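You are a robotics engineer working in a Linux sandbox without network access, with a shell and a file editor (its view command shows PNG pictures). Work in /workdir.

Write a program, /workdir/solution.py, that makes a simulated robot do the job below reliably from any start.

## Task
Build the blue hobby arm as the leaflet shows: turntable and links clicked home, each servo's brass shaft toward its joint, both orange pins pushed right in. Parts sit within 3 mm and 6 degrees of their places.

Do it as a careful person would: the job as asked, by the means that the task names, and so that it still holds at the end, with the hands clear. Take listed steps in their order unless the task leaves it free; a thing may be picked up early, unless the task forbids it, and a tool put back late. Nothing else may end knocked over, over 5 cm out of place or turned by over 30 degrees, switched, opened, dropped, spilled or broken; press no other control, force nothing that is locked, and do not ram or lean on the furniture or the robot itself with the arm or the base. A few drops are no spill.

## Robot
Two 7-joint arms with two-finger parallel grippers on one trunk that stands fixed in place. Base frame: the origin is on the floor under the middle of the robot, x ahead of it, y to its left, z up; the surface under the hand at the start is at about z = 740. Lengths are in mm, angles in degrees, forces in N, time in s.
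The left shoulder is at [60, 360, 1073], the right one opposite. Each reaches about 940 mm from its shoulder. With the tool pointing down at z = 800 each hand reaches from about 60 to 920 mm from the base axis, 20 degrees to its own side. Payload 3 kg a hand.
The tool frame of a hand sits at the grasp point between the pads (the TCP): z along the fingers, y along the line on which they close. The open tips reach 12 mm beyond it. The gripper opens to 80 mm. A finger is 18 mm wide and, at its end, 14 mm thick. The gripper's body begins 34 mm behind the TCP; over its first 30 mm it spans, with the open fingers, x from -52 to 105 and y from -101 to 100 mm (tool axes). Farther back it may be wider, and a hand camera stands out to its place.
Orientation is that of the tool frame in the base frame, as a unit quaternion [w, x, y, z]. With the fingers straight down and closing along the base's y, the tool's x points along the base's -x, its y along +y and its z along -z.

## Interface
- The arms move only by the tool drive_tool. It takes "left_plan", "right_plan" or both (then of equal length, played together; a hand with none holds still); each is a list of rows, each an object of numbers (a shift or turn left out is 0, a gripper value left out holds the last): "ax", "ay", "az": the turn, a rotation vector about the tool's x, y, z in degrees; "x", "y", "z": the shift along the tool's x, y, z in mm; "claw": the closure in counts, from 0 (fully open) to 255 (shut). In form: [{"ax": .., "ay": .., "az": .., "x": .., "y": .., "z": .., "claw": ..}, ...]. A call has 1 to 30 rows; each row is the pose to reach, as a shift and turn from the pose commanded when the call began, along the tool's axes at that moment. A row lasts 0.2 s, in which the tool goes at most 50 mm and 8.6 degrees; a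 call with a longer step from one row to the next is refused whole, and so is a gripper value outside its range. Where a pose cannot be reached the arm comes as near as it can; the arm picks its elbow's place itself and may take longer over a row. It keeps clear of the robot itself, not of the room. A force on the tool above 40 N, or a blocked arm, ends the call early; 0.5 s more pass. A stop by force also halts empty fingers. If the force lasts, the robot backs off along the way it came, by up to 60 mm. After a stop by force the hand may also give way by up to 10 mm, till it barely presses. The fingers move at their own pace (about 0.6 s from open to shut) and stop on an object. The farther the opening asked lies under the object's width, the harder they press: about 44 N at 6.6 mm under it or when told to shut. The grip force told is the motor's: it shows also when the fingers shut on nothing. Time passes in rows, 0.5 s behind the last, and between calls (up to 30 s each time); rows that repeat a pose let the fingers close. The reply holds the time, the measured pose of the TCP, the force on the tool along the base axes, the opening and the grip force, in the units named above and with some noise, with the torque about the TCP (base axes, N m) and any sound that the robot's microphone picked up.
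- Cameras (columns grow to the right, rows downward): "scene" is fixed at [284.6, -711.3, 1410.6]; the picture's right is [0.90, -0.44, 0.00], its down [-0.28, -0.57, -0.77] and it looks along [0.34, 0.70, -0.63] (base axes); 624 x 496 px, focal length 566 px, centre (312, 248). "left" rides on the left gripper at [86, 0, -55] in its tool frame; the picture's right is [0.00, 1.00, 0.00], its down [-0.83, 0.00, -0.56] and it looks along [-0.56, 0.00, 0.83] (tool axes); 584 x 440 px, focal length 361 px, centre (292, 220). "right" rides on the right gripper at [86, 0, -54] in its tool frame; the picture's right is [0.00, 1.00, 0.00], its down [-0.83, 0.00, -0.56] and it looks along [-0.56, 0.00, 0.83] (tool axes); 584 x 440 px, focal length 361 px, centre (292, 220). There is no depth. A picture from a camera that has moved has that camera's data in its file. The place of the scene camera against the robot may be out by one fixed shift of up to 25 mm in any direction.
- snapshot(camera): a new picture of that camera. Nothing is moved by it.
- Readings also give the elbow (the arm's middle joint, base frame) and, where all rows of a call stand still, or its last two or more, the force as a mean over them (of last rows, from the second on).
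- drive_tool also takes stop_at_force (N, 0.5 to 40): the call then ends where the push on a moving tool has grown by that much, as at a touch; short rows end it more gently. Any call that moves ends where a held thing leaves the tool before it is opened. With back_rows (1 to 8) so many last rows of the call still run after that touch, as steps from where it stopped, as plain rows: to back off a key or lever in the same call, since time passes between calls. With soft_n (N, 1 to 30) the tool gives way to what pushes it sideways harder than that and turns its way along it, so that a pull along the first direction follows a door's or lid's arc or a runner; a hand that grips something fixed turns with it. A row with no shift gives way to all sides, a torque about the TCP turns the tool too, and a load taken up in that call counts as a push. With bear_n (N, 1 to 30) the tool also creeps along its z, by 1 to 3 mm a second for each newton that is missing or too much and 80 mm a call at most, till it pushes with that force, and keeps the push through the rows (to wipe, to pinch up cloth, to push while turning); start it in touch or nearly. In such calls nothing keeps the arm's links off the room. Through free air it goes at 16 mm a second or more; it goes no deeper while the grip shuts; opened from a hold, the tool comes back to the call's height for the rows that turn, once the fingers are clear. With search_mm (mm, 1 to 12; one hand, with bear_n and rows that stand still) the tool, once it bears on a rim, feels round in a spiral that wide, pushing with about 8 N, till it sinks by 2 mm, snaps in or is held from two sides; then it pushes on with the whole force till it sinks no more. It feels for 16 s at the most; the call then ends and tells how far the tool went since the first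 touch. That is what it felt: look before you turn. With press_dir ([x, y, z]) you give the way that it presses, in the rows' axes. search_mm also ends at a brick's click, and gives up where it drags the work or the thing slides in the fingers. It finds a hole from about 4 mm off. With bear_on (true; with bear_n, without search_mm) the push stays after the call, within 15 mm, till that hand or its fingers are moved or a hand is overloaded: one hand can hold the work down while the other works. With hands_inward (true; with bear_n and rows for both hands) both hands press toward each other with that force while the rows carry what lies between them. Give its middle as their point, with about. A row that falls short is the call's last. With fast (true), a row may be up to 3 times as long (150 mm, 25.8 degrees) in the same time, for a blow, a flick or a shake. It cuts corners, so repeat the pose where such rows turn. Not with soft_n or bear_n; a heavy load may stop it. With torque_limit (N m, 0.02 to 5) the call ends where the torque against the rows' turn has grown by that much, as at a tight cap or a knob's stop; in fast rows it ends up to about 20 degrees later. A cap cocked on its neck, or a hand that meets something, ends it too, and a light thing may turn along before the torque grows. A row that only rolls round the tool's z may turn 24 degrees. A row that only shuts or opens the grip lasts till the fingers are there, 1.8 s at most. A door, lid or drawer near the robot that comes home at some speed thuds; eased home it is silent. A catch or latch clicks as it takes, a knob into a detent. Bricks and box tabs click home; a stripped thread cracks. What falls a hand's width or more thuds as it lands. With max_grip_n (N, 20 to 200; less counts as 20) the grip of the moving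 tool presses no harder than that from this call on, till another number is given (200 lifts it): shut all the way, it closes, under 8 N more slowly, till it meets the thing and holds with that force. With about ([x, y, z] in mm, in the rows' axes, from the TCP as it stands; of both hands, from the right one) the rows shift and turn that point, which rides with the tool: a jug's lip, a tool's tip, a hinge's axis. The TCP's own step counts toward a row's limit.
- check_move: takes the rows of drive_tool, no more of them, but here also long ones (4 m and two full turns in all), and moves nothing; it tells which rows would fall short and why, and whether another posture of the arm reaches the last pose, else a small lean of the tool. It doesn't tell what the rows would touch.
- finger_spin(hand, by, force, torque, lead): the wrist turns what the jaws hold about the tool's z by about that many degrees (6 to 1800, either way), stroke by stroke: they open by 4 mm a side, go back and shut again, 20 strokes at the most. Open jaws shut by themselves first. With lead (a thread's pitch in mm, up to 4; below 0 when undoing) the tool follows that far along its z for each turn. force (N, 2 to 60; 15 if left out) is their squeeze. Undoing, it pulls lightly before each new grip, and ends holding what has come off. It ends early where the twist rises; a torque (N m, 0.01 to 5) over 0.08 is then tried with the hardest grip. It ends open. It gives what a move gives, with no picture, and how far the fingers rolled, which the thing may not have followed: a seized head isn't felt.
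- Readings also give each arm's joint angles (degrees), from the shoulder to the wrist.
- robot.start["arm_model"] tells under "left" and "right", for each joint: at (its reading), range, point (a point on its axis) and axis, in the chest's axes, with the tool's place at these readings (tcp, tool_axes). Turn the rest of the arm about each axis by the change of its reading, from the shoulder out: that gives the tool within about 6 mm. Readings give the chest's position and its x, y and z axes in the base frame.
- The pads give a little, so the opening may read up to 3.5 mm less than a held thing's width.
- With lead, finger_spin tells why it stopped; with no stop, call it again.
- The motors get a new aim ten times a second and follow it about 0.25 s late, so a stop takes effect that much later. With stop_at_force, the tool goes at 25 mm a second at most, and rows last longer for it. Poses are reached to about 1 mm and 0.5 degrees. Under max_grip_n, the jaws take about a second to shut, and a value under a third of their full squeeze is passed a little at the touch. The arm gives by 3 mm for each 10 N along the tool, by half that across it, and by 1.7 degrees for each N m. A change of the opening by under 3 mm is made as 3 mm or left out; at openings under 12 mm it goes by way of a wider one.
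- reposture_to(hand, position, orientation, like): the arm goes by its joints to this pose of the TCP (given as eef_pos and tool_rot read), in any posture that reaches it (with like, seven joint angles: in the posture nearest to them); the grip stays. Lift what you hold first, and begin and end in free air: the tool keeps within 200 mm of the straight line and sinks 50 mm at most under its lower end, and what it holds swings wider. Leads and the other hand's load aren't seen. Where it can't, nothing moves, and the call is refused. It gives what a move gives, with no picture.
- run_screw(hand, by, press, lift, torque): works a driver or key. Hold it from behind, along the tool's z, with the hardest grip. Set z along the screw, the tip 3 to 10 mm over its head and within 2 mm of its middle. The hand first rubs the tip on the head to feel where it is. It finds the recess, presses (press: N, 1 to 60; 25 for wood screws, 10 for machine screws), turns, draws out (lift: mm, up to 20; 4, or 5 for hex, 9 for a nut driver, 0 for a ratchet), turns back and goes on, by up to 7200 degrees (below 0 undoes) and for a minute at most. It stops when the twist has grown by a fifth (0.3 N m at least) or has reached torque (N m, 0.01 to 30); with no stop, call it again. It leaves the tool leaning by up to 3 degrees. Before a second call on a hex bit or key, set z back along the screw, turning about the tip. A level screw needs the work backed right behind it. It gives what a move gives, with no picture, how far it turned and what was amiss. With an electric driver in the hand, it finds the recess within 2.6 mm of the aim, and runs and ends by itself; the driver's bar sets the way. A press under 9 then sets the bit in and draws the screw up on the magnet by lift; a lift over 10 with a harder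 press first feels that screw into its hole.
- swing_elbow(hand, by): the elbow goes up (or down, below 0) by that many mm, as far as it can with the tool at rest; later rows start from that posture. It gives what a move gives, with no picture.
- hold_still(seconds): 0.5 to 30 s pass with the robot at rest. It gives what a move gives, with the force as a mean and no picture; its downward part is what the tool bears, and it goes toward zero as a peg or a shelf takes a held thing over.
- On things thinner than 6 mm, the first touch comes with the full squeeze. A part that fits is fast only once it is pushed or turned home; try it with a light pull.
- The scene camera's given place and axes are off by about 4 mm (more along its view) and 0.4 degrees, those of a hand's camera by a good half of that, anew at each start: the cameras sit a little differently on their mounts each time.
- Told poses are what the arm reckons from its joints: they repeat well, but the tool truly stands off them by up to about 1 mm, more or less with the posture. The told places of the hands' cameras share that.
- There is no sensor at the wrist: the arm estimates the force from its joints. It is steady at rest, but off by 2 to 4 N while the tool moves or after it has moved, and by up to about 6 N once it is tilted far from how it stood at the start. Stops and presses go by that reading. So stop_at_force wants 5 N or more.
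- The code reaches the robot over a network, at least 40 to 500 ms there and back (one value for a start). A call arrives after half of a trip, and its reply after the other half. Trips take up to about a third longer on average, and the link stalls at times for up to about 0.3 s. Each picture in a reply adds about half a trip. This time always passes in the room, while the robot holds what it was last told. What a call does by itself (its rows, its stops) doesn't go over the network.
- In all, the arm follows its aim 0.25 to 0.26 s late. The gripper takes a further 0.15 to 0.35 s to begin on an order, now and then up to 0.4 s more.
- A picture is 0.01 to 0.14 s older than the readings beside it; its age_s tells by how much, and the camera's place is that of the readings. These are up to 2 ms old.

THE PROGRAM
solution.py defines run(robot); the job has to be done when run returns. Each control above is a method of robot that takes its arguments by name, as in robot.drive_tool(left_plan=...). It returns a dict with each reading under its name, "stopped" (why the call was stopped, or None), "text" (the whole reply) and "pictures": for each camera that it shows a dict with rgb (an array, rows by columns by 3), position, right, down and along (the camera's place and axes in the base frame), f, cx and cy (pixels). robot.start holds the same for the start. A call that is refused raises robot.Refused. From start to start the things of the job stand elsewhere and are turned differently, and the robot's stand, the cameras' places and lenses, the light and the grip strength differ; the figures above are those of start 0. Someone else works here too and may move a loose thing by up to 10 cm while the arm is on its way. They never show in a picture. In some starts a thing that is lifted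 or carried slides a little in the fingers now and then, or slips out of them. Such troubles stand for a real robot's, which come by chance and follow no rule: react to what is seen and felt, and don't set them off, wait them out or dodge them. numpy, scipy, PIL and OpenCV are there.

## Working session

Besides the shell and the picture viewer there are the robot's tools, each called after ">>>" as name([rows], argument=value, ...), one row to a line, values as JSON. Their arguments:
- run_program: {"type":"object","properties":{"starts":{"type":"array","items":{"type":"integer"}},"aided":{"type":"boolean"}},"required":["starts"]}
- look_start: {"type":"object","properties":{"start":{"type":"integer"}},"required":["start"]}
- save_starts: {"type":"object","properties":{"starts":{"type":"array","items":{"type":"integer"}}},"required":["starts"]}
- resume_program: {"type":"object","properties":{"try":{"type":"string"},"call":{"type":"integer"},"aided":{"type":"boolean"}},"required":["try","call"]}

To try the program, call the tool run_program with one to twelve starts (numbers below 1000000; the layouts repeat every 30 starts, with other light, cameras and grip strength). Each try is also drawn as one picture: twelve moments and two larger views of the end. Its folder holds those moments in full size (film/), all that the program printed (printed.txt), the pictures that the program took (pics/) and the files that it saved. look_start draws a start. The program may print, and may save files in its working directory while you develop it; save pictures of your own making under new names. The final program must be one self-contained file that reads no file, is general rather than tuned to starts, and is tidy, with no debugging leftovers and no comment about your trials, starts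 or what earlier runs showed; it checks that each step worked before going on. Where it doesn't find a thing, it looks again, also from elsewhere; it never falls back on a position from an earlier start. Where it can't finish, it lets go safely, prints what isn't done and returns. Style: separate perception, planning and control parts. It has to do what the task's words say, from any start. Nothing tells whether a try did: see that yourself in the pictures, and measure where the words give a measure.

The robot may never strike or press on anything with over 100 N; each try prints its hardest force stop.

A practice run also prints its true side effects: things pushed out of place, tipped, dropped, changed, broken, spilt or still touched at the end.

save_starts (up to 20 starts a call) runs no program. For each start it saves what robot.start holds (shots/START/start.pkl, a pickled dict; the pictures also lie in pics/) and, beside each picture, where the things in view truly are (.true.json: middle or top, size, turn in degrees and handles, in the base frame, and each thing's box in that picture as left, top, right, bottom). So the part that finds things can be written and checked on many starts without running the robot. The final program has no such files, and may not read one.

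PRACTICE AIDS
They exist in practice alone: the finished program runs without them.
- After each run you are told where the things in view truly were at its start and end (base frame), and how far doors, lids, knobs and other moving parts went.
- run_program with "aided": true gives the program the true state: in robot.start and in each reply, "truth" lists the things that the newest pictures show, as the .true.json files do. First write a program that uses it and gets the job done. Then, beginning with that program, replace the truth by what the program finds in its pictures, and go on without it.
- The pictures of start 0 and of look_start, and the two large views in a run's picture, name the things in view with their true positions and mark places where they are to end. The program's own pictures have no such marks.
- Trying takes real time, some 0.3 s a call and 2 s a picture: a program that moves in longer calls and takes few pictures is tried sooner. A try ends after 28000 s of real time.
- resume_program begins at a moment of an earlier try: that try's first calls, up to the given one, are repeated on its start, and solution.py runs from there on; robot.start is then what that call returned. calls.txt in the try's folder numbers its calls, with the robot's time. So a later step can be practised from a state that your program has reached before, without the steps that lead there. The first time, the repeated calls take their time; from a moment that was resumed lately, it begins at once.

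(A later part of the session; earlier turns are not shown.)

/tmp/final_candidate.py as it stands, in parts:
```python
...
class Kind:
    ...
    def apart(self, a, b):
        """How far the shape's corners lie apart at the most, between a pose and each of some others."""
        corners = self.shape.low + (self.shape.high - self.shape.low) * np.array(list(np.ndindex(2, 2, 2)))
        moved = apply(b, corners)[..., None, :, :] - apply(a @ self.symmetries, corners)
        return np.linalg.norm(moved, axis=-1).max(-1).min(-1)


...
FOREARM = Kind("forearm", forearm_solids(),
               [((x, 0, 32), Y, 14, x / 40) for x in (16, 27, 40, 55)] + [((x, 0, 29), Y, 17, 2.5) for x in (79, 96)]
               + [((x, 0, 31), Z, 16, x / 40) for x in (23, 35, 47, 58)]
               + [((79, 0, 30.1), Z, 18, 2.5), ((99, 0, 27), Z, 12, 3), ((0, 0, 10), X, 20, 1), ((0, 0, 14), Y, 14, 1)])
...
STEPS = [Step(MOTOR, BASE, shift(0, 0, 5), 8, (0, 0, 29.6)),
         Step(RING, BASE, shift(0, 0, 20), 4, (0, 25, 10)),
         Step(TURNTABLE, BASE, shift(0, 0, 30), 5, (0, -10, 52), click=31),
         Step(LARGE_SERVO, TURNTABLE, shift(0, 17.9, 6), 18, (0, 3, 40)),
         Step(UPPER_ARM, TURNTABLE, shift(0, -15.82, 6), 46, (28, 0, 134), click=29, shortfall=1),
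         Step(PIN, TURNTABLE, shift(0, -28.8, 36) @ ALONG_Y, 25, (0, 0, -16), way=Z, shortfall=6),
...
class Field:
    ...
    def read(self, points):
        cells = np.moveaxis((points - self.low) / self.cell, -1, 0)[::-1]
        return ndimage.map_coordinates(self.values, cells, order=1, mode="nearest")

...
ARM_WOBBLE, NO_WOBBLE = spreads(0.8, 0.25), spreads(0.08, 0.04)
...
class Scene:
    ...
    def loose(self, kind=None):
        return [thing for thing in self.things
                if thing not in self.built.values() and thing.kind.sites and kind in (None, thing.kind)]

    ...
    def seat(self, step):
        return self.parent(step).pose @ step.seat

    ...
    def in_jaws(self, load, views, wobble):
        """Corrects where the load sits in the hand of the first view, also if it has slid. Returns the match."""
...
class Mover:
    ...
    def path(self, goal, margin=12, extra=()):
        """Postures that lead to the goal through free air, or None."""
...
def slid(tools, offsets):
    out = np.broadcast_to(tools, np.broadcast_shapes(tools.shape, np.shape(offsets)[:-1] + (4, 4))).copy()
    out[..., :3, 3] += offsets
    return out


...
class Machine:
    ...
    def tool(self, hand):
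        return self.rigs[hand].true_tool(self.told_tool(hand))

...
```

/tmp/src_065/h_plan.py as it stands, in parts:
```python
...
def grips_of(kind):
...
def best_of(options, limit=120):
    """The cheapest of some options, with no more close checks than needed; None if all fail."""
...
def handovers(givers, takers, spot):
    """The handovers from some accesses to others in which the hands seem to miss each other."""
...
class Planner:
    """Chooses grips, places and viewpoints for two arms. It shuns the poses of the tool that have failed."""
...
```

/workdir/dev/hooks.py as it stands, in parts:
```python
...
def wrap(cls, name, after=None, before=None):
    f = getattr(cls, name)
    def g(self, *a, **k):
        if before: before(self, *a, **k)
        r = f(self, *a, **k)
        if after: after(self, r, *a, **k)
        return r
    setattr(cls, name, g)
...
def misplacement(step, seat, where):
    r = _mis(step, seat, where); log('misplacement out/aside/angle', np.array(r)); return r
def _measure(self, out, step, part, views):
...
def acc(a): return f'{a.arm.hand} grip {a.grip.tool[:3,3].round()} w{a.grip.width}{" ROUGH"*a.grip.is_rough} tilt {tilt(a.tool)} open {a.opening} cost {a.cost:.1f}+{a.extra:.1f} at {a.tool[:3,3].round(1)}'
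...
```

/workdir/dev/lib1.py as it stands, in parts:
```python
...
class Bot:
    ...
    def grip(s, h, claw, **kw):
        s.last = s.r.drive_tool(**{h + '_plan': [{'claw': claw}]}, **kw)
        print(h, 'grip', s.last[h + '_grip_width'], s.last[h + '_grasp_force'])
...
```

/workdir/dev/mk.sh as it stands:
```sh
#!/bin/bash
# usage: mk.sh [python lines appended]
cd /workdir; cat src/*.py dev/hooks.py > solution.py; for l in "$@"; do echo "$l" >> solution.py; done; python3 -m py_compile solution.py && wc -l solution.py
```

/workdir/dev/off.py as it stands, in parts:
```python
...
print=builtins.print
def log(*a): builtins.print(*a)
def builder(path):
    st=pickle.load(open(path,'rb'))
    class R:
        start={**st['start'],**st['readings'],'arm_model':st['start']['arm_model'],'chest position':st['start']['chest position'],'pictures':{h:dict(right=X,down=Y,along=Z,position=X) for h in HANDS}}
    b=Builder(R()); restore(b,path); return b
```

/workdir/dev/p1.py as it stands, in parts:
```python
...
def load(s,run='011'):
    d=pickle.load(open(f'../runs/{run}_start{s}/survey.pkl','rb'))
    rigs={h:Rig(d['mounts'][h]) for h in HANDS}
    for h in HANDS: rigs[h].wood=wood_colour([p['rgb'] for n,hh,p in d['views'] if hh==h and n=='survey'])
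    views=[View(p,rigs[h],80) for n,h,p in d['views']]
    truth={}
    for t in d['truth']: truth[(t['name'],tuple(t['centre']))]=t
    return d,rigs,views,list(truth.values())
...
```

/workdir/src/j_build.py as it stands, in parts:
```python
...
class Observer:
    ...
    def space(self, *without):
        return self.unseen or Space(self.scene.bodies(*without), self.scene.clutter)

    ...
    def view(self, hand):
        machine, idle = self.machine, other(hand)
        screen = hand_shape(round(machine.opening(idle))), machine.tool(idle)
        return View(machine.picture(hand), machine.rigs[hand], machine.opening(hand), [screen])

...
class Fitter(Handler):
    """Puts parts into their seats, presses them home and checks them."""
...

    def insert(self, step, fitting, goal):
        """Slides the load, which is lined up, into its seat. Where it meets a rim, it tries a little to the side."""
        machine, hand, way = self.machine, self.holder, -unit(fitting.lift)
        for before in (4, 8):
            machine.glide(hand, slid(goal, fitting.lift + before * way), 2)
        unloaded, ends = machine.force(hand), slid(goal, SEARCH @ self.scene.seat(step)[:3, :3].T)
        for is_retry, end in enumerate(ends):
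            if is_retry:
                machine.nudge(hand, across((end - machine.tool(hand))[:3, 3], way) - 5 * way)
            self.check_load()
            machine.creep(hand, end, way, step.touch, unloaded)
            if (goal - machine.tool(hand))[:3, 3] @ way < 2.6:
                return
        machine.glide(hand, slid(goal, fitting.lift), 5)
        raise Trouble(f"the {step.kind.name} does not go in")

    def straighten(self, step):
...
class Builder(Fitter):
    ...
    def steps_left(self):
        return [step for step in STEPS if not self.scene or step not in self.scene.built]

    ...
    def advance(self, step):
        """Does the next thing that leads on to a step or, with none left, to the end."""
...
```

View /workdir/m.png

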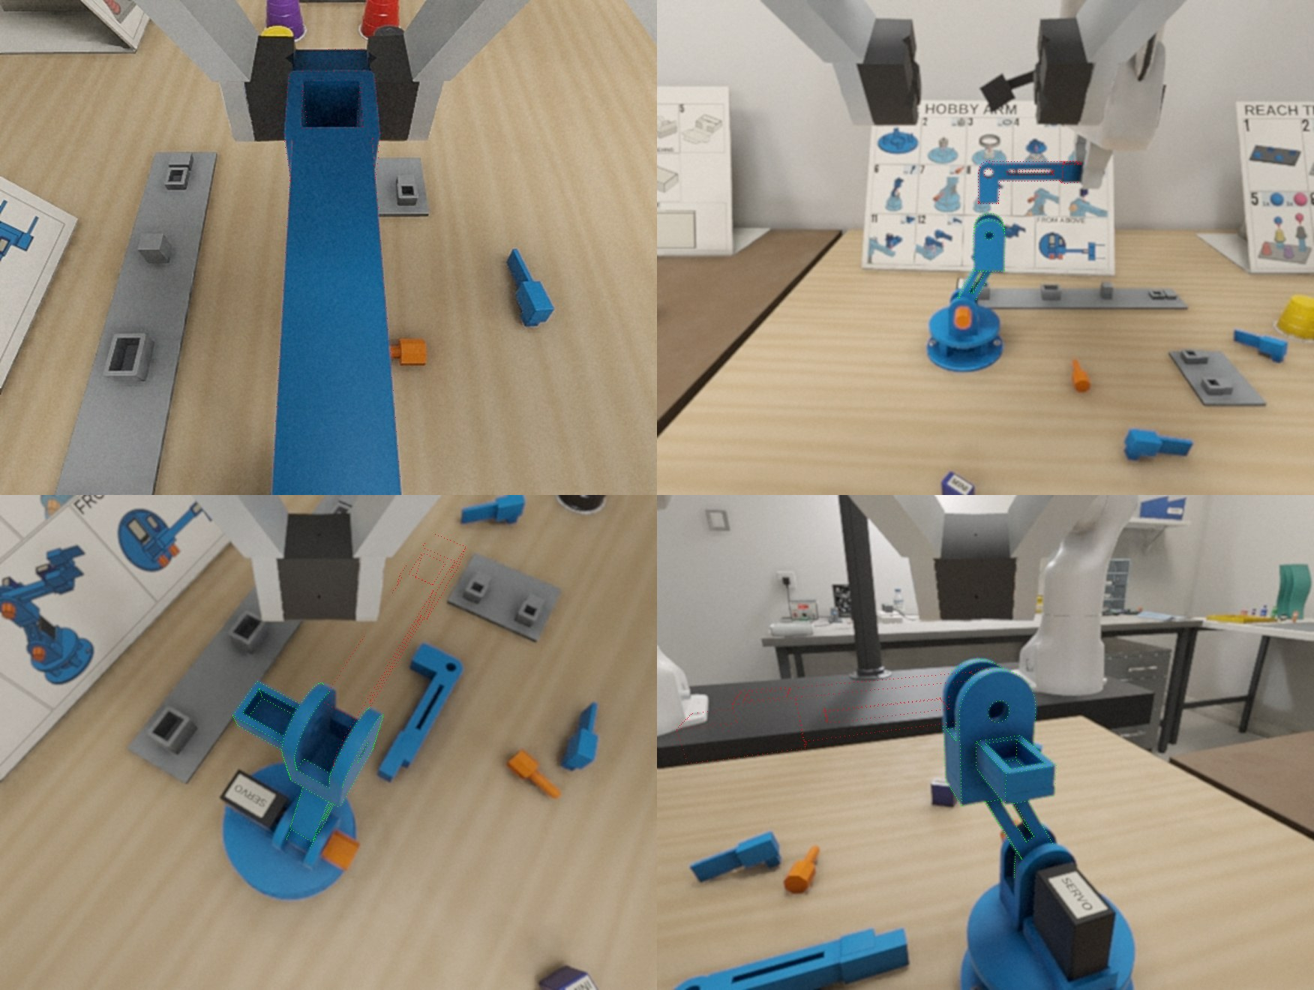

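```bash
cd /workdir; for d in runs/0[3-6]*; do [ -f $d/log.txt ] && awk -v d=${d#runs/} '/FIT forearm/{if(f)print s; f=1;s=d" "$5" "$0; n=0} f&&/CREEP/&&n==0{s=s" "$4} f&&/PRINT/{s=s" "$0; print s; f=0} f&&/anchor/{a=1} f&&/misplacement/{m++; if($0!~/\[[45][0-9]\.|\[6[0-9]\./){print s" "$0; f=0}}' $d/log.txt; done | sed -E 's/\[[0-9]+ [0-9]+s\]//g; s/misplacement out\/aside\/angle//; s/FIT forearm//; s/open.*at \[[^]]*\]//' | awk '{print}' | sed -E 's/^([^ ]+) [a-z]+ +/\1 /' > /tmp/fa.txt; sed -E 's/^[^ ]+ (left|right) grip \[ ?(-?[0-9]+)\..*\] (w[0-9]+).*/\2 \3/' /tmp/fa.txt | sort -n | uniq -c | head -30; grep -E "grip \[ ?(7|8|9)[0-9]\." /tmp/fa.txt | cut -c1-170; echo; grep PRINT /tmp/fa.txt | cut -c1-170; grep -n "def fittings" -A22 src/h_plan.py
```

```text
      3 35 w16
     27 39 w14
     12 40 w14
      9 41 w14
      3 47 w16
      9 55 w14
      1 56 w14
      1 57 w14
     10 58 w16
      1 79 w17
      1 81 w17
      7 96 w17
      2 97 w17
038_start16 left grip [96.  0. 32.] w17 tilt 10  1.5/0.5   [1.27 0.41 0.5 ]
039_start21 right grip [81.  0. 31.] w17 tilt 40  -0.8/0.3   [1.42 0.88 1.14]
040_start23 left grip [96.  0. 32.] w17 tilt 10  -0.7/0.1   [1.18 0.42 0.45]
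040_start24 left grip [96.  0. 32.] w17 tilt 10  -0.2/0.8   [1.19 0.65 0.49]
040_start28 right grip [97.  0. 31.] w17 tilt 30  -0.5/0.4   [1.18 0.13 0.23]
041_start43 left grip [96.  0. 32.] w17 tilt 10  0.0/0.2   [1.19 0.36 0.12]
041_start46 left grip [96.  0. 32.] w17 tilt 10  0.2/0.3   [1.22 0.21 0.2 ]
066_start167 left grip [79.  0. 32.] w17 tilt 10  -0.0/0.2   [1.08 0.07 0.46]
066_start174 left grip [96.  0. 32.] w17 tilt 10  -0.2/0.7   [1.19 0.34 0.42]
066_start176 left grip [96.  0. 32.] w17 tilt 0   PRINT Trying again: the forearm has slid in the jaws.
066_start176 left grip [97. -1. 32.] w17 tilt 3  -0.3/0.6  PRINT Trying again: the forearm is not in its seat.

042_start72 left grip [58. -3. 31.] w16 tilt 90   PRINT Trying again: the forearm has slid in the jaws.
066_start175 right grip [40.  0. 35.] w14 tilt 0   PRINT Trying again: the forearm has slid in the jaws.
066_start176 left grip [96.  0. 32.] w17 tilt 0   PRINT Trying again: the forearm has slid in the jaws.
066_start176 left grip [97. -1. 32.] w17 tilt 3  -0.3/0.6  PRINT Trying again: the forearm is not in its seat.
278:    def fittings(self, space, step, seat, grips, hands=HANDS):
279-        """The accesses by which a held part can be put into its seat."""
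280-        way = seat[:3, :3] @ step.way
281-        places = slid(seat @ step.kind.symmetries, -step.shortfall * way)
282-        found = self.accesses(space, step.kind, places, grips, -way * (step.depth + 15 - step.shortfall), hands)
283-        for access in found:
284-            hand, along = access.arm.hand, access.tool[:3, 2]
285-            access.cost += 0.6 * (1 - along @ way) + 1.5 * max(SIDE[hand] * along[1], 0) + step.cost(hand)
286-        return found
287-
288-    def direct(self, space, step, seat, picks):
289-        """The best pick and fitting with one grip, or None."""
290-        grips = list(dict.fromkeys(pick.grip for pick in picks))
291-        return best_of(pairings(picks, self.fittings(space, step, seat, grips)))
292-
293-    def touches(self, mover, thing, buttons, way, depth):
294-        """Costs, poses and postures with which shut jaws touch one of some points of a thing (which is not in the
295-        mover's space) and can push it on by a depth; the best first."""
296-        axes = Rotation.align_vectors([way], [Z])[0].as_matrix()
297-        aims = list(product(apply(thing.pose, buttons), range(0, 360, 15), range(-75, 76, 15)))
298-        tools = np.array([pose(axes, point) @ turn(Z, heading) @ turn(Y, tilt) @ shift(8.8 * np.sign(tilt), 0, -11.7)
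299-                          for point, heading, tilt in aims])
300-        costs, room = np.array([abs(tilt) / 60 for _, _, tilt in aims]), np.full(len(aims), np.inf)
```

```bash
cd /workdir; awk -F'[][ ]' '$2>=845 && $2<=990' runs/066_start173/log.txt | grep -v "drive [lr]" | cut -c1-170; echo; awk -F'[][ ]' '$2>=822 && $2<=838' runs/066_start169/log.txt | cut -c1-170; echo;  awk -F'[][ ]' '$2>=186 && $2<=197' runs/066_start176/log.txt | cut -c1-170
```

```text
[848 2108s] CHECKPOINT
[848 2108s] FIT gripper palm right grip [ 0.  0. 35.] w11.6 tilt 40 open 26 cost 1.3+0.5 at [ 655.2 -142.2  924.7]
[849 2109s] REFUSED the robot refused a move: it found no way there; nothing moved
[856 2118s] anchor forearm sup 0.75 [0.75] like 0.88 n 186 wob [0.3] [-0.0, -0.2, -0.0, 0.0, 0.2, 0.2]
[856 2118s] in_jaws sup 0.75 [0.79, 0.59] like 0.72 n 448 wob [0.0, 0.0] [-1.4, -0.1, -0.1, 0.1, 1.1, 0.1]
[856 2118s] misplacement out/aside/angle [28.14  0.28  1.28]
[856 2118s] goal [ 655.1 -142.8  925.2]
[861 2135s] poke left (60, array([687.5,  -3.9, 789.8]))
[869 2143s] CREEP 15.8/0.6 [-1.7, 3.7, 3.8] 
[871 2146s] CREEP 19.8/0.4 [0.1, 1.2, 3.1] 
[879 2153s] CREEP 17.1/1.3 [-2.0, 4.2, 3.4] 
[888 2162s] CREEP 13.2/1.2 [0.3, 2.2, 5.0] 
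[892 2167s] CREEP 13.3/0.8 [-1.6, 1.0, 3.1] 
[897 2171s] CREEP 13.2/1.0 [0.6, 1.2, 4.0] 
[900 2174s] CREEP 14.8/0.5 [-0.7, 3.2, 3.1] 
[909 2183s] CREEP 11.7/1.3 [-0.9, 0.7, 5.6] 
[913 2188s] CREEP 13.3/2.1 [0.5, 2.5, 4.6] 
[918 2193s] CREEP 13.1/0.3 [1.0, 1.0, 4.2] 
[924 2200s] CREEP 13.2/0.2 [0.1, 0.6, 4.4] 
[928 2204s] CREEP 13.5/0.8 [0.7, 3.7, 4.0] 
[930 2206s] CREEP 16.4/0.5 [-0.5, 3.3, 3.1] 
[939 2216s] CREEP 12.6/0.9 [-0.1, 1.4, 4.3] 
[945 2223s] CREEP 10.1/0.5 [0.1, 1.9, 4.0] 
[947 2226s] PRINT Trying again: the gripper palm does not go in.
[947 2226s] CHECKPOINT
[947 2226s] FIT gripper palm right grip [ 1. -0. 36.] w11.6 tilt 39 open 26 cost 1.3+0.6 at [ 655.4 -143.5  925.4]
[954 2234s] anchor forearm sup 0.76 [0.76] like 0.93 n 186 wob [0.2] [0.0, -0.1, -0.0, 0.0, 0.2, 0.1]
[954 2234s] in_jaws sup 0.73 [0.76, 0.63] like 0.71 n 483 wob [0.0, 0.0] [-0.1, 0.0, -0.0, -0.1, 0.2, 0.2]
[954 2234s] misplacement out/aside/angle [28.08  0.91  0.53]
[954 2234s] goal [ 655.4 -143.5  925.2]
[959 2245s] poke left (60, array([687.5,  -3.9, 789.8]))
[982 2270s] CREEP 0.0/0.3 [-1.9, -0.5, -1.6] 

[823 1868s] anchor upper arm sup 0.78 [0.81, 0.76] like 0.96 n 1008 wob [0.3, 0.2] [0.0, -0.1, -0.1, 0.1, -0.0, 0.1]
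[823 1868s] misplacement out/aside/angle [0.11 0.69 1.41]
[823 1868s] CHECKPOINT
[829 1880s] review gripper palm sup 0.72 [0.76, 0.69] like 0.78 n 1063 wob [0.1, 0.0] [-0.3, -0.2, 0.1, 0.0, -0.3, -0.1]
[829 1880s] misplacement out/aside/angle [-151.34  232.76   82.71]
[829 1889s] GRASP gripper palm right grip [ 1.  0. 39.] w11.6 tilt 5 open 26 cost 0.2+0.3 at [ 672.9 -228.6  779.4]
[830 1890s]     drive r {} [689.0, -230.4, 826.2] F [-1.3, -0.5, 0.4] w 26.4 
[832 1892s] review gripper palm sup 0.70 [0.76, 0.68, 0.66] like 0.73 n 1653 wob [0.2, 0.1, 0.3] [0.1, 0.0, 0.0, -0.0, 0.1, 0.0]
[833 1892s]     drive r {} [670.3, -229.6, 813.5] F [0.6, 0.9, 2.3] w 26.4 
[834 1893s]     drive r {'stop_at_force': 7} [673.6, -227.9, 778.7] F [-1.1, 0.2, 2.6] w 26.4 
[835 1894s]     drive r {} [673.6, -227.8, 778.9] F [-0.6, 0.4, 3.1] w 11.2 
[836 1895s]     drive r {'stop_at_force': 15} [674.4, -227.4, 835.6] F [-0.7, -0.5, 0.6] w 0.0 stopped in row 12 (right hand): the held thing left the tool; 
[837 1895s]     drive r {} [674.4, -227.4, 835.3] F [-0.4, -0.5, 0.4] w 0.0 
[837 1895s] PRINT Trying again: the gripper palm slipped out.
[837 1895s] CHECKPOINT

[187 1032s] review turntable sup 0.78 [0.72, 0.85] like 0.97 n 1382 wob [0.2, 0.2] [0.2, 0.1, -0.1, -0.1, 0.0, 0.0]
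[187 1033s] misplacement out/aside/angle [-29.92 184.05 179.02]
[187 1037s] GRASP turntable left grip [  0. -16.  39.] w26 tilt 0 open 40 cost 0.5+0.2 at [633.7 200.  778.7]
[188 1037s]     drive l {} [629.6, 258.6, 817.3] F [-0.2, 0.5, 2.5] w 39.6 
[191 1042s] review turntable sup 0.76 [0.72, 0.84, 0.72] like 0.98 n 2143 wob [0.1, 0.4, 0.3] [-0.0, -0.1, 0.2, -0.0, 0.0, -0.0]
[192 1042s]     drive l {} [633.6, 200.1, 811.7] F [0.2, 1.7, 0.6] w 39.6 
[193 1043s]     drive l {'stop_at_force': 7} [633.8, 199.3, 779.1] F [0.6, 1.2, 0.0] w 39.6 
[194 1044s]     drive l {} [633.8, 199.3, 779.0] F [0.6, 1.2, 0.0] w 25.9 
[195 1045s]     drive l {'stop_at_force': 15} [633.4, 199.3, 836.9] F [-1.1, 0.1, -2.2] w 0.0 stopped in row 13 (left hand): the held thing left the tool; 
[196 1045s]     drive l {} [633.4, 199.3, 837.0] F [-0.6, 0.0, -2.2] w 0.0 
[196 1045s] PRINT Trying again: the turntable slipped out.
[196 1045s] CHECKPOINT
```

```bash
cd /workdir; cat dev/off.py | head -40; for d in 038_start16 039_start21 040_start23 040_start24 040_start28 041_start43 041_start46 066_start167 066_start174 066_start176; do echo $d; grep -E "GRASP forearm|HANDOVER|FIT forearm|CHECKPOINT" runs/$d/log.txt | grep -B4 -m1 "FIT forearm" | grep -v CHECKP | cut -c1-110; done; sed -n 1,60p src/h_plan.py | grep -n "def best_of" -A22
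```

```text
"""Offline builder restored from a checkpoint."""
from common import *
load_src(globals())
_cwd=os.getcwd(); os.makedirs('/tmp/off',exist_ok=True); os.chdir('/tmp/off')
exec(open('/workdir/dev/hooks.py').read()); os.chdir(_cwd)
print=builtins.print
def log(*a): builtins.print(*a)
def builder(path):
    st=pickle.load(open(path,'rb'))
    class R:
        start={**st['start'],**st['readings'],'arm_model':st['start']['arm_model'],'chest position':st['start']['chest position'],'pictures':{h:dict(right=X,down=Y,along=Z,position=X) for h in HANDS}}
    b=Builder(R()); restore(b,path); return b
038_start16
[533 956s] GRASP forearm right grip [ 0.  7. 10.] w20 tilt 14 open 34 cost 0.9+1.5 at [ 777.8 -198.   755.8]
[541 968s] HANDOVER left grip [96.  0. 32.] w17 tilt 10 open 31 cost 2.2+0.2 at [ 605.8 -208.8  895.1] [418. -
[553 986s] FIT forearm left grip [96.  0. 32.] w17 tilt 10 open 31 cost 2.2+0.2 at [ 605.8 -208.8  895.1]
039_start21
[622 1046s] GRASP forearm left grip [23.  7. 31.] w16 tilt 1 open 30 cost 0.8+1.2 at [ 453.4 -185.3  754. ]
[631 1059s] HANDOVER right grip [81.  0. 31.] w17 tilt 40 open 31 cost 0.4+0.2 at [651.6 -44.4 897.2] [408.  3
[646 1079s] FIT forearm right grip [81.  0. 31.] w17 tilt 40 open 31 cost 0.4+0.2 at [651.6 -44.4 897.2]
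040_start23
[510 1244s] GRASP forearm right grip [ 0.  7. 10.] w20 tilt 1 open 34 cost 0.7+1.5 at [ 791.3 -210.4  758.6]
[517 1258s] HANDOVER left grip [96.  0. 32.] w17 tilt 10 open 31 cost 2.2+0.2 at [ 655.  -158.   897.8] [469. 
[532 1282s] FIT forearm left grip [96.  0. 32.] w17 tilt 10 open 31 cost 2.2+0.2 at [ 655.  -158.   897.8]
040_start24
[511 1237s] GRASP forearm right grip [23.  7. 31.] w16 tilt 1 open 30 cost 0.7+1.2 at [ 671.9 -251.9  754.1]
[519 1250s] HANDOVER left grip [96.  0. 32.] w17 tilt 10 open 31 cost 2.5+0.2 at [ 605.4 -159.3  897.5] [378. 
[534 1268s] FIT forearm left grip [96.  0. 32.] w17 tilt 10 open 31 cost 2.5+0.2 at [ 605.4 -159.3  897.5]
040_start28
[556 1425s] GRASP forearm left grip [23.  7. 31.] w16 tilt 1 open 30 cost 0.8+0.9 at [375.5 165.4 754.9]
[563 1453s] HANDOVER right grip [97.  0. 31.] w17 tilt 30 open 31 cost 0.4+0.2 at [604.3 -59.9 896.9] [347.  3
[578 1474s] FIT forearm right grip [97.  0. 31.] w17 tilt 30 open 31 cost 0.4+0.2 at [604.3 -59.9 896.9]
041_start43
[521 1393s] GRASP forearm right grip [23.  7. 31.] w16 tilt 8 open 30 cost 0.5+1.3 at [ 713.7 -185.   757.9]
[528 1409s] HANDOVER left grip [96.  0. 32.] w17 tilt 10 open 31 cost 2.5+0.2 at [ 604.2 -159.9  897.8] [377. 
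[543 1432s] FIT forearm left grip [96.  0. 32.] w17 tilt 10 open 31 cost 2.5+0.2 at [ 604.2 -159.9  897.8]
041_start46
[522 1408s] GRASP forearm right grip [ 0.  7. 10.] w20 tilt 14 open 34 cost 0.9+1.6 at [ 777.2 -197.4  755.5]
[531 1433s] HANDOVER left grip [96.  0. 32.] w17 tilt 10 open 31 cost 2.2+0.2 at [ 603.5 -208.6  897.6] [418. 
[547 1459s] FIT forearm left grip [96.  0. 32.] w17 tilt 10 open 31 cost 2.2+0.2 at [ 603.5 -208.6  897.6]
066_start167
[565 1486s] GRASP forearm right grip [ 0.  7. 10.] w20 tilt 1 open 34 cost 0.6+1.3 at [ 790.2 -146.3  758.4]
[573 1510s] HANDOVER left grip [79.  0. 32.] w17 tilt 10 open 31 cost 2.2+0.2 at [703.7 -90.6 897.3] [511. -15
[588 1533s] FIT forearm left grip [79.  0. 32.] w17 tilt 10 open 31 cost 2.2+0.2 at [703.7 -90.6 897.3]
066_start174
[518 1552s] GRASP forearm right grip [23.  7. 31.] w16 tilt 1 open 30 cost 0.7+1.3 at [ 671.2 -252.1  754.2]
[526 1571s] HANDOVER left grip [96.  0. 32.] w17 tilt 10 open 31 cost 2.5+0.2 at [ 604.2 -159.4  897.7] [377. 
[541 1595s] FIT forearm left grip [96.  0. 32.] w17 tilt 10 open 31 cost 2.5+0.2 at [ 604.2 -159.4  897.7]
066_start176
[526 1461s] GRASP forearm right grip [22.  6. 31.] w16 tilt 12 open 30 cost 0.7+1.4 at [ 701.1 -197.3  758. ]
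[533 1481s] HANDOVER left grip [96.  0. 32.] w17 tilt 0 open 31 cost 2.2+0.2 at [ 605.2 -108.   897.5] [405. -
[548 1501s] FIT forearm left grip [96.  0. 32.] w17 tilt 0 open 31 cost 2.2+0.2 at [ 605.2 -108.   897.5]
```

```bash
cd /workdir; export OMP_NUM_THREADS=1 OPENBLAS_NUM_THREADS=1; cat > dev/lever.py <<'EOF'
import sys, re; sys.path.insert(0, '/workdir/dev')
from off import *
plain = Planner.fittings
def fittings(self, *a, **k):
    found = plain(self, *a, **k)
    for f in found: f.cost += 3 * (np.linalg.norm(f.grip.tool[:2, 3]) > 70)
    return found
Planner.fittings = fittings
for run in sys.argv[1:]:
    lines = open(f'/workdir/runs/{run}/log.txt').read().split('\n'); cp = None
    for l in lines:
        if 'CHECKPOINT' in l: last = int(l[1:].split()[0])
        if 'GRASP forearm' in l: cp = last
        if 'FIT forearm' in l: break
    try: b = builder(f'/workdir/runs/{run}/cp{cp:03d}.pkl')
    except Exception as e: print(run, 'no', e); continue
    step = STEPS[6]; thing = b.scene.loose(FOREARM)[0]; space = b.space(thing); seat = b.scene.seat(step)
    picks = b.planner.picks(space, thing)
    direct = b.planner.direct(space, step, seat, picks)
    h = best_of(handovers(picks, b.planner.fittings(space, step, seat, grips_of(step.kind)), b.meeting_spot))
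    print(run, 'direct', direct and (round(direct.cost + direct.extra, 1), acc(direct.chosen[1])[:44]), '| handover', h and (round(h.cost + h.extra + 1, 1), acc(h.giver)[:44], acc(h.taker)[:44]), flush=True)
EOF
(python3 dev/lever.py 038_start16 039_start21 040_start23 040_start24 040_start28 > /tmp/l1.txt 2>&1 &  python3 dev/lever.py 041_start43 041_start46 066_start167 066_start174 066_start176 > /tmp/l2.txt 2>&1; wait); cat /tmp/l1.txt /tmp/l2.txt; grep -n "def best_of" -A20 src/h_plan.py
```

```text
038_start16 direct None | handover (np.float64(11.4), 'right grip [ 0.  7. 10.] w20 tilt 14 open 34', 'left grip [47. -3. 31.] w16 tilt 90 open 30 ')
039_start21 direct None | handover (np.float64(7.6), 'left grip [ 0.  7. 10.] w20 tilt 1 open 34 c', 'right grip [56.  0. 34.] w14 tilt 20 open 28')
040_start23 direct None | handover (np.float64(10.4), 'right grip [79.  3. 30.] w18 tilt 0 open 32 ', 'left grip [35. -3. 31.] w16 tilt 90 open 30 ')
040_start24 direct None | handover (np.float64(10.4), 'right grip [23.  7. 31.] w16 tilt 1 open 30 ', 'left grip [58. -3. 31.] w16 tilt 90 open 30 ')
040_start28 direct None | handover (np.float64(7.2), 'left grip [34.  6. 31.] w16 tilt 14 open 30 ', 'right grip [57.  0. 34.] w14 tilt 40 open 28')
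041_start43 direct None | handover (np.float64(10.1), 'right grip [23.  7. 31.] w16 tilt 8 open 30 ', 'left grip [58. -3. 31.] w16 tilt 90 open 30 ')
041_start46 direct None | handover (np.float64(11.6), 'right grip [ 0.  7. 10.] w20 tilt 14 open 34', 'left grip [47. -3. 31.] w16 tilt 90 open 30 ')
066_start167 direct None | handover (np.float64(10.8), 'right grip [23.  7. 31.] w16 tilt 1 open 30 ', 'left grip [58. -3. 31.] w16 tilt 90 open 30 ')
066_start174 direct None | handover (np.float64(10.2), 'right grip [23.  7. 31.] w16 tilt 1 open 30 ', 'left grip [58. -3. 31.] w16 tilt 90 open 30 ')
066_start176 direct None | handover (np.float64(10.2), 'right grip [99.  3. 27.] w12 tilt 2 open 26 ', 'left grip [39.  0. 34.] w14 tilt 20 open 28 ')
127:def best_of(options, limit=120):
128-    """The cheapest of some options, with no more close checks than needed; None if all fail."""
129-    best, least = None, np.inf
130-    for option in sorted(options, key=lambda option: option.cost)[:limit]:
131-        if option.cost + 0.3 < least and option.cost + option.extra < least:
132-            best, least = option, option.cost + option.extra
133-    return best
134-
135-
136-def by_grip(accesses):
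137-    groups = {}
138-    for access in accesses:
139-        groups.setdefault((access.arm, access.grip), []).append(access)
140-    return groups
141-
142-
143-def pairings(picks, placings):
144-    """The combinations of a pick and a placing by one hand with one grip."""
145-    picks, placings = by_grip(picks), by_grip(placings)
146-    return [Combination(key[1].cost, picks[key], placings[key]) for key in picks if key in placings]
147-
```

```bash
cd /workdir; for d in $(grep "w16" /tmp/fa.txt | cut -d' ' -f1 | sort -u); do awk -v d=$d '/FIT forearm/{f=1; s=d" "$5" "$7$8$9$10} f&&/CREEP/{s=s" "$4} f&&/poke (left|right) None/{s=s" nohold"} f&&/heard/&&!/snap/{s=s" HEARD"} f&&/PRINT/{s=s" PRINT"} f&&/PRESS/{print s; f=0}' runs/$d/log.txt; done
```

```text
034_start4 left [58.-3.31.]w16 nohold
038_start13 left [58.-3.31.]w16 nohold 1.0/0.5
038_start17 left [58.-3.31.]w16 nohold 1.5/1.6
039_start12 left [58.-3.31.]w16 nohold -0.2/0.0
040_start29 left [47.-3.31.]w16 nohold nohold 0.1/0.9
041_start34 left [58.-3.31.]w16 nohold nohold -0.1/0.1
041_start38 left [35.-3.31.]w16 nohold nohold 0.2/0.3
041_start44 left [58.-3.31.]w16 nohold nohold -0.4/0.2
042_start47 left [58.-3.31.]w16 nohold nohold -0.5/0.5
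042_start60 right [35.-7.31.]w16 0.1/0.6
042_start72 right [35.-7.31.]w16 -0.3/0.2
043_start42 left [58.-3.31.]w16 nohold nohold 0.2/0.2
043_start59 left [47.-3.31.]w16 nohold nohold -0.0/0.3
063_start149 left [47.-3.31.]w16 nohold nohold HEARD -0.0/0.8
063_start154 left [58.-3.31.]w16 nohold nohold -0.2/0.4
```

```bash
cd /workdir; awk '/FIT forearm/{f=1} f{print} /PRESS forearm/{exit}' runs/063_start149/log.txt | grep -B14 -A6 "heard" | cut -c1-150; awk '/FIT forearm/{f=1} f{print} /PRESS forearm/{exit}' runs/063_start149/log.txt | grep -v "drive [lr]" | cut -c1-150
```

```text
[582 1129s]     drive l {} [600.8, -159.9, 915.4] F [-1.4, -0.2, 2.0] w 15.4 
[583 1130s]     drive l {} [600.7, -160.7, 914.2] F [-0.7, 0.2, 2.4] w 15.4 
[584 1131s]     drive l {} [600.4, -160.1, 913.4] F [0.0, -0.6, 2.5] w 15.4 
[585 1131s]     drive l {} [600.9, -160.2, 911.6] F [-1.6, -0.7, 1.7] w 15.4 
[586 1132s]     drive l {} [600.5, -160.2, 910.9] F [0.6, -0.7, 2.8] w 15.4 
[587 1133s]     drive l {} [600.7, -160.2, 908.9] F [-1.2, -1.3, 1.6] w 15.4 
[588 1133s]     drive l {} [600.8, -160.4, 907.7] F [0.3, 0.0, 2.4] w 15.4 
[589 1134s]     drive l {} [600.9, -159.9, 906.7] F [0.5, -0.9, 2.6] w 15.4 
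[590 1135s]     drive l {} [600.8, -159.9, 906.2] F [1.5, -1.0, 3.2] w 15.4 
[591 1135s]     drive l {} [600.6, -160.0, 904.5] F [1.4, -1.4, 3.0] w 15.4 
[592 1136s]     drive l {} [600.9, -160.5, 903.2] F [0.1, -0.1, 1.6] w 15.4 
[593 1137s]     drive l {} [600.8, -160.5, 902.7] F [0.9, -0.8, 3.1] w 15.4 
[594 1137s]     drive l {} [600.7, -160.1, 900.5] F [0.0, -1.1, 2.7] w 15.4 
[595 1138s]     drive l {} [600.7, -160.2, 899.9] F [0.9, -0.9, 3.1] w 15.4 
[596 1139s]     drive l {} [599.6, -160.0, 898.3] F [-1.9, -0.6, 1.5] w 15.4 heard: pop
[597 1140s]     drive l {} [599.7, -160.3, 897.7] F [-2.3, -0.5, 1.3] w 15.4 
[598 1141s]     drive l {} [599.7, -160.2, 896.9] F [-2.5, -0.4, 1.3] w 15.4 
[598 1141s] CREEP -0.0/0.8 [-1.8, -0.4, 0.5] 
[599 1142s]     drive l {} [599.7, -160.2, 896.9] F [-2.7, -0.4, 1.4] w 30.2 
[600 1143s]     drive l {'stop_at_force': 12} [545.2, -160.9, 896.8] F [-0.2, -0.2, 0.5] w 30.2 
[600 1143s] CLICK AGAIN
--
[608 1158s] anchor turntable sup 0.86 [0.86] like 1.00 n 101 wob [0.5] [-0.1, -0.3, 0.1, 0.1, 0.0, -0.2]
[609 1159s]     drive r {} [639.9, -78.9, 844.4] F [-2.8, 1.1, 1.2] w 0.0 
[610 1159s]     drive r {} [640.0, -78.6, 838.6] F [-3.0, 0.3, -0.3] w 0.0 
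[611 1160s]     drive r {} [640.7, -79.3, 833.8] F [-2.5, 0.3, -0.3] w 0.0 
[612 1160s]     drive r {} [640.3, -79.0, 832.6] F [-2.5, 1.0, 0.3] w 0.0 
[613 1160s]     drive r {} [640.6, -79.0, 831.5] F [-2.4, 1.0, 0.4] w 0.0 
[614 1161s]     drive r {} [640.5, -78.8, 830.2] F [-2.5, 1.6, 0.2] w 0.0 
[615 1161s]     drive r {} [640.6, -78.6, 830.0] F [-2.3, 1.5, 3.2] w 0.0 
[616 1162s]     drive r {} [640.7, -78.4, 829.8] F [-2.8, 1.1, 5.8] w 0.0 
[617 1163s]     drive r {} [640.8, -78.3, 829.8] F [-3.8, 0.5, 8.4] w 0.0 
[618 1164s]     drive r {} [640.7, -78.3, 829.8] F [-2.4, 1.5, 10.2] w 0.0 
[619 1165s]     drive r {} [640.9, -78.3, 829.8] F [-4.7, 0.1, 12.8] w 0.0 
[620 1166s]     drive r {} [640.9, -78.1, 829.7] F [-4.3, 0.6, 16.7] w 0.0 
[621 1167s]     drive r {} [641.0, -78.1, 829.7] F [-4.7, 0.4, 19.0] w 0.0 
[622 1168s]     drive r {} [641.5, -78.0, 829.8] F [-4.1, 0.3, 20.9] w 0.0 heard: snap
[622 1168s] CREEP 5.6/1.5 [-1.6, 0.0, 21.2] snap
[623 1169s]     drive r {} [640.4, -79.0, 833.3] F [-3.1, 1.1, -0.7] w 0.0 
[624 1170s]     drive r {} [640.5, -79.0, 860.8] F [-2.3, 2.7, -0.1] w 0.0 
[624 1170s] PRESS upper arm
[625 1172s]     drive r {} [640.5, -79.0, 860.8] F [-2.3, 2.7, -0.1] w 0.0 
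[627 1173s] poke right (0, array([ 603.9, -112.7,  922.2]))
[545 1085s] FIT forearm left grip [47. -3. 31.] w16 tilt 90 open 30 cost 3.3+0.2 at [ 601.8 -159.8  897.3]
[553 1099s] anchor upper arm sup 0.77 [0.86, 0.75] like 1.00 n 774 wob [0.5, 0.5] [-0.1, -0.0, -0.0, -0.2, -0.0, -0.1]
[553 1099s] in_jaws sup 0.75 [0.81, 0.64] like 0.96 n 428 wob [0.1, 0.1] [0.7, 0.2, 1.1, -0.0, 0.6, 0.0]
[553 1099s] misplacement out/aside/angle [59.49  1.04  0.6 ]
[553 1099s] goal [ 600.5 -160.2  896.9]
[553 1105s] poke right None
[553 1110s] poke right None
[598 1141s] CREEP -0.0/0.8 [-1.8, -0.4, 0.5] 
[600 1143s] CLICK AGAIN
[600 1143s] PRESS large servo
[607 1158s] poke right (60, array([639.9, -78.9, 830.3]))
[608 1158s] anchor turntable sup 0.86 [0.86] like 1.00 n 101 wob [0.5] [-0.1, -0.3, 0.1, 0.1, 0.0, -0.2]
[622 1168s] CREEP 5.6/1.5 [-1.6, 0.0, 21.2] snap
[624 1170s] PRESS upper arm
[627 1173s] poke right (0, array([ 603.9, -112.7,  922.2]))
[628 1174s] anchor turntable sup 0.63 [0.63] like 0.99 n 417 wob [0.3] [0.0, 0.0, 0.2, -0.1, 0.1, -0.5]
[631 1179s] poke left (60, array([637.4, -54.5, 789.8]))
[651 1201s] CREEP 6.0/0.7 [-5.8, -2.8, 29.1] 
[660 1212s] anchor upper arm sup 0.74 [0.75, 0.74] like 0.99 n 1048 wob [0.3, 0.2] [-0.2, -0.0, 0.1, 0.1, -0.0, -0.8]
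[660 1212s] misplacement out/aside/angle [1.19 1.13 1.38]
[660 1212s] PRESS forearm
```

```bash
cd /workdir; cp -r src /tmp/src_066; python3 - <<'EOF'
import sys; sys.path.insert(0,'dev'); from ed import *
sub('src/j_build.py', '''    def insert(self, step, fitting, goal):
''', '''    def has_swung(self):
        """Whether the camera shows that a load on a long lever has given way about the pads, which takes too
        little force to be felt."""
        if np.linalg.norm(self.grip.tool[:2, 3]) < 45:
            return False
        seen = copy(self.load)
        self.scene.in_jaws(seen, [self.view(self.holder)], NO_WOBBLE)
        return seen.kind.apart(self.load.pose, seen.pose) > 8

    def insert(self, step, fitting, goal):
''')
sub('src/j_build.py', '''            if (goal - machine.tool(hand))[:3, 3] @ way < 2.6:
                return
''', '''            if (goal - machine.tool(hand))[:3, 3] @ way < 2.6:
                if self.has_swung():
                    break
                return
''')
EOF
cat >> dev/hooks.py <<'EOF'
wrap(Fitter, 'has_swung', lambda self, r: np.linalg.norm(self.grip.tool[:2, 3]) >= 45 and (log('SWUNG', r), r and SHORT.append('SWUNG')))
EOF
cat > dev/exp6.py <<'EOF'
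def rim_test(b):
    done = []
    plain = Fitter.insert
    def insert(self, step, fitting, goal):
        if not done:
            done.append(1); goal = slid(goal, self.scene.seat(step)[:3, :3] @ np.array(OFFSET)); log('OFFSET')
        return plain(self, step, fitting, goal)
    Fitter.insert = insert
    n = 0
    while STEPS[6] in b.steps_left and n < 10:
        n += 1
        try: b.advance(b.steps_left[0])
        except Trouble as t: print(f'Trying again: {t}.')
OFFSET = (-2.0, 0, 0)
EOF
dev/mk.sh "$(cat dev/exp6.py)" "MAX_TROUBLES=8" "RESUME='/workdir/runs/066_start176/cp556.pkl'" "EXPERIMENT=rim_test"
```

```text
3007 solution.py
```

>>> resume_program(try="066_start176", call=556)

```text
start 176: the program ran to its end; ended at 1363 s after 174 calls; force stops 0; side effects: none; picture: runs/067_start176/film.png
truly, at the start (base frame, mm): base motor middle [772.0, 183.0, 755.0], turned -163.0 degrees; ring bearing middle [511.0, 154.0, 745.0], turned 169.0 degrees; large servo middle [669.0, 110.0, 760.0], turned 5.0 degrees; small servo middle [422.0, 12.0, 752.0], turned 146.0 degrees; gripper palm middle [646.0, -97.0, 756.0], turned 8.0 degrees; gripper finger middle [611.0, -331.0, 749.0], turned 32.0 degrees; gripper finger middle [466.0, -154.0, 749.0], turned -87.0 degrees; joint pin middle [495.0, -24.0, 748.0], turned -124.0 degrees; joint pin middle [563.0, -109.0, 748.0], turned -91.0 degrees; turntable middle [617.0, 199.0, 766.0], turned 89.0 degrees; upper arm link middle [720.0, -8.0, 772.0], turned -33.0 degrees; forearm link middle [727.0, -189.0, 753.0], turned -6.0 degrees; screw pack middle [555.0, 445.0, 748.0], turned -98.0 degrees; finger stand middle [565.0, -255.0, 747.0], turned -90.0 degrees; grease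 tin middle [675.0, 450.0, 748.0], turned -80.0 degrees; target cup middle [545.0, -410.0, 762.0], turned 90.0 degrees
truly, at the end (base frame, mm): large servo middle [638.0, 15.0, 796.0], turned -90.0 degrees; small servo middle [422.0, 12.0, 752.0], turned 146.0 degrees; gripper palm middle [364.0, 122.0, 756.0], turned 60.0 degrees; gripper finger middle [611.0, -331.0, 749.0], turned 32.0 degrees; gripper finger middle [466.0, -154.0, 749.0], turned -87.0 degrees; joint pin middle [595.0, 15.0, 806.0], turned -91.0 degrees; joint pin middle [563.0, -109.0, 748.0], turned -91.0 degrees; turntable middle [620.0, 15.0, 796.0], turned -90.0 degrees; upper arm link middle [619.0, -2.0, 843.0], turned -90.0 degrees; forearm link middle [604.0, -60.0, 884.0], turned -90.0 degrees; link stand middle [735.0, -135.0, 753.0], turned -90.0 degrees; hobby arm leaflet middle [918.0, -16.0, 873.0], turned -93.0 degrees; finger stand middle [565.0, -255.0, 747.0], turned -90.0 degrees; target cup middle [655.0, -410.0, 762.0], turned 90.0 degrees; white spares box inner wall middle [461.0, 660.0, 741.0], turned to -0.0 degrees (shut 90.0, open 0.0); white spares box wall top middle [490.0, 660.0, 741.0], turned to -0.0 degrees (shut 90.0, open 0.0)
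truly, parts that move: white spares box inner wall turns from 90 (shut) to 0 (open) degrees: -0 at the start, -0 to -0 on the way, -0 at the end; white spares box wall top turns from 90 (shut) to 0 (open) degrees: -0 at the start, -0 to -0 on the way, -0 at the end; white spares box right front ear turns from 90 (shut) to 0 (open) degrees: -0 at the start, -0 to -0 on the way, -0 at the end; white spares box right side turns from 90 (shut) to 0 (open) degrees: -0 at the start, -0 to -0 on the way, -0 at the end; white spares box front wall turns from 90 (shut) to 0 (open) degrees: -0 at the start, -0 to -0 on the way, -0 at the end; white spares box right back ear turns from 90 (shut) to 0 (open) degrees: 0 at the start, 0 to 0 on the way, 0 at the end
730 calls 436s; SWUNG; 625:the forearm does not go in.; 632:the forearm has slid in the jaws.
```

```bash
cd /workdir; grep -v "drive [lr] {} .*[0-9] $" runs/067_start176/log.txt | cut -c1-170
```

```text
[556 228s] CHECKPOINT
[556 229s] FIT forearm left grip [97. -1. 32.] w17 tilt 3 open 31 cost 2.3+0.2 at [ 604.4 -107.9  897.9]
[563 238s] anchor upper arm sup 0.68 [0.68] like 0.99 n 193 wob [0.6] [0.1, 0.3, 0.2, -0.0, 0.1, -0.1]
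[563 238s] in_jaws sup 0.70 [0.86, 0.57] like 0.87 n 404 wob [0.0, 0.0] [0.2, 0.0, -0.1, 0.2, -0.1, -0.0]
[563 238s] misplacement out/aside/angle [58.97  0.5   0.36]
[563 238s] goal [ 604.6 -108.1  897.9]
[564 248s] poke right None
[565 267s] poke right None
[565 267s] OFFSET
[600 292s] CREEP 13.4/0.6 [-1.6, -2.2, 4.1] 
[607 297s] CREEP 10.6/0.5 [-1.9, -2.8, 4.1] 
[623 308s] CREEP -0.7/1.2 [-1.1, -2.8, 2.4] 
[624 308s] in_jaws sup 0.89 [0.89] like 1.00 n 175 wob [0.0] [-0.9, 0.0, 1.0, -0.2, 8.8, -0.0]
[624 308s] SWUNG True
[625 310s] PRINT Trying again: the forearm does not go in.
[625 310s] CHECKPOINT
[625 310s] FIT forearm left grip [97. -1. 31.] w17 tilt 3 open 31 cost 2.3+0.2 at [ 604.3 -107.7  898. ]
[632 318s] anchor upper arm sup 0.65 [0.65] like 0.96 n 192 wob [0.5] [0.0, 0.3, 0.1, 0.1, -0.0, 0.0]
[632 319s] in_jaws sup 0.72 [0.86, 0.61] like 0.88 n 399 wob [0.0, 0.0] [-0.1, -0.0, 0.8, 0.5, 8.8, -0.1]
[632 319s] PRINT Trying again: the forearm has slid in the jaws.
[632 319s] CHECKPOINT
[632 319s] FIT forearm left grip [97. -0. 32.] w17 tilt 5 open 31 cost 2.2+0.2 at [ 604.3 -107.3  898.7]
[642 330s] anchor upper arm sup 0.67 [0.67] like 0.96 n 192 wob [0.3] [0.0, 0.2, 0.1, 0.1, 0.1, -0.1]
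[642 330s] in_jaws sup 0.69 [0.87, 0.54] like 0.84 n 396 wob [0.0, 0.0] [-0.2, -0.0, -0.0, -0.1, 0.2, 0.1]
[642 330s] misplacement out/aside/angle [59.    0.29  0.4 ]
[642 330s] goal [ 604.6 -107.5  898.7]
[643 344s] poke right None
[644 368s] poke right None
[691 400s] CREEP -0.8/0.4 [-1.0, -2.1, 0.3] 
[692 400s] in_jaws sup 0.91 [0.91] like 0.98 n 170 wob [0.0] [-0.7, 0.1, 0.5, -0.4, 0.4, -0.2]
[692 400s] SWUNG False
[694 401s]     drive l {'stop_at_force': 12} [604.1, -101.9, 951.9] F [-1.8, 0.3, -2.3] w 31.4 
[700 407s] anchor upper arm sup 0.73 [0.72, 0.73] like 0.90 n 1044 wob [0.5, 0.9] [-0.2, -0.8, -0.3, 0.0, -0.6, 0.2]
[700 408s] misplacement out/aside/angle [1.15 0.28 0.2 ]
[700 408s] misplacement out/aside/angle [1.15 0.28 0.2 ]
[700 408s] PRESS forearm
[702 411s] poke right (15, array([603.8, -43.8, 917.8]))
[703 411s] anchor upper arm sup 0.60 [0.6] like 1.00 n 160 wob [0.4] [-0.1, -0.2, -0.1, 0.1, -0.0, 0.0]
[706 415s] poke left (60, array([638.7,  46.8, 789.9]))
[708 417s]     drive l {'bear_n': 22} [639.2, 46.8, 789.8] F [-6.8, 0.8, 20.7] w 0.0 
[721 427s]     drive r {} [604.2, -43.9, 916.9] F [-3.3, -5.6, 19.9] w 0.0 heard: snap
[721 427s] CREEP 6.8/0.4 [-4.8, -4.5, 17.3] snap
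[730 435s] anchor upper arm sup 0.74 [0.76, 0.73] like 0.96 n 1101 wob [0.3, 0.5] [-0.1, -0.2, -0.1, -0.1, 0.0, -0.0]
[730 436s] misplacement out/aside/angle [0.02 0.15 0.88]
```

```bash
cd /workdir; dev/mk.sh "MAX_TROUBLES=16"; cp -r src /tmp/src_068
```

```text
2991 solution.py
```

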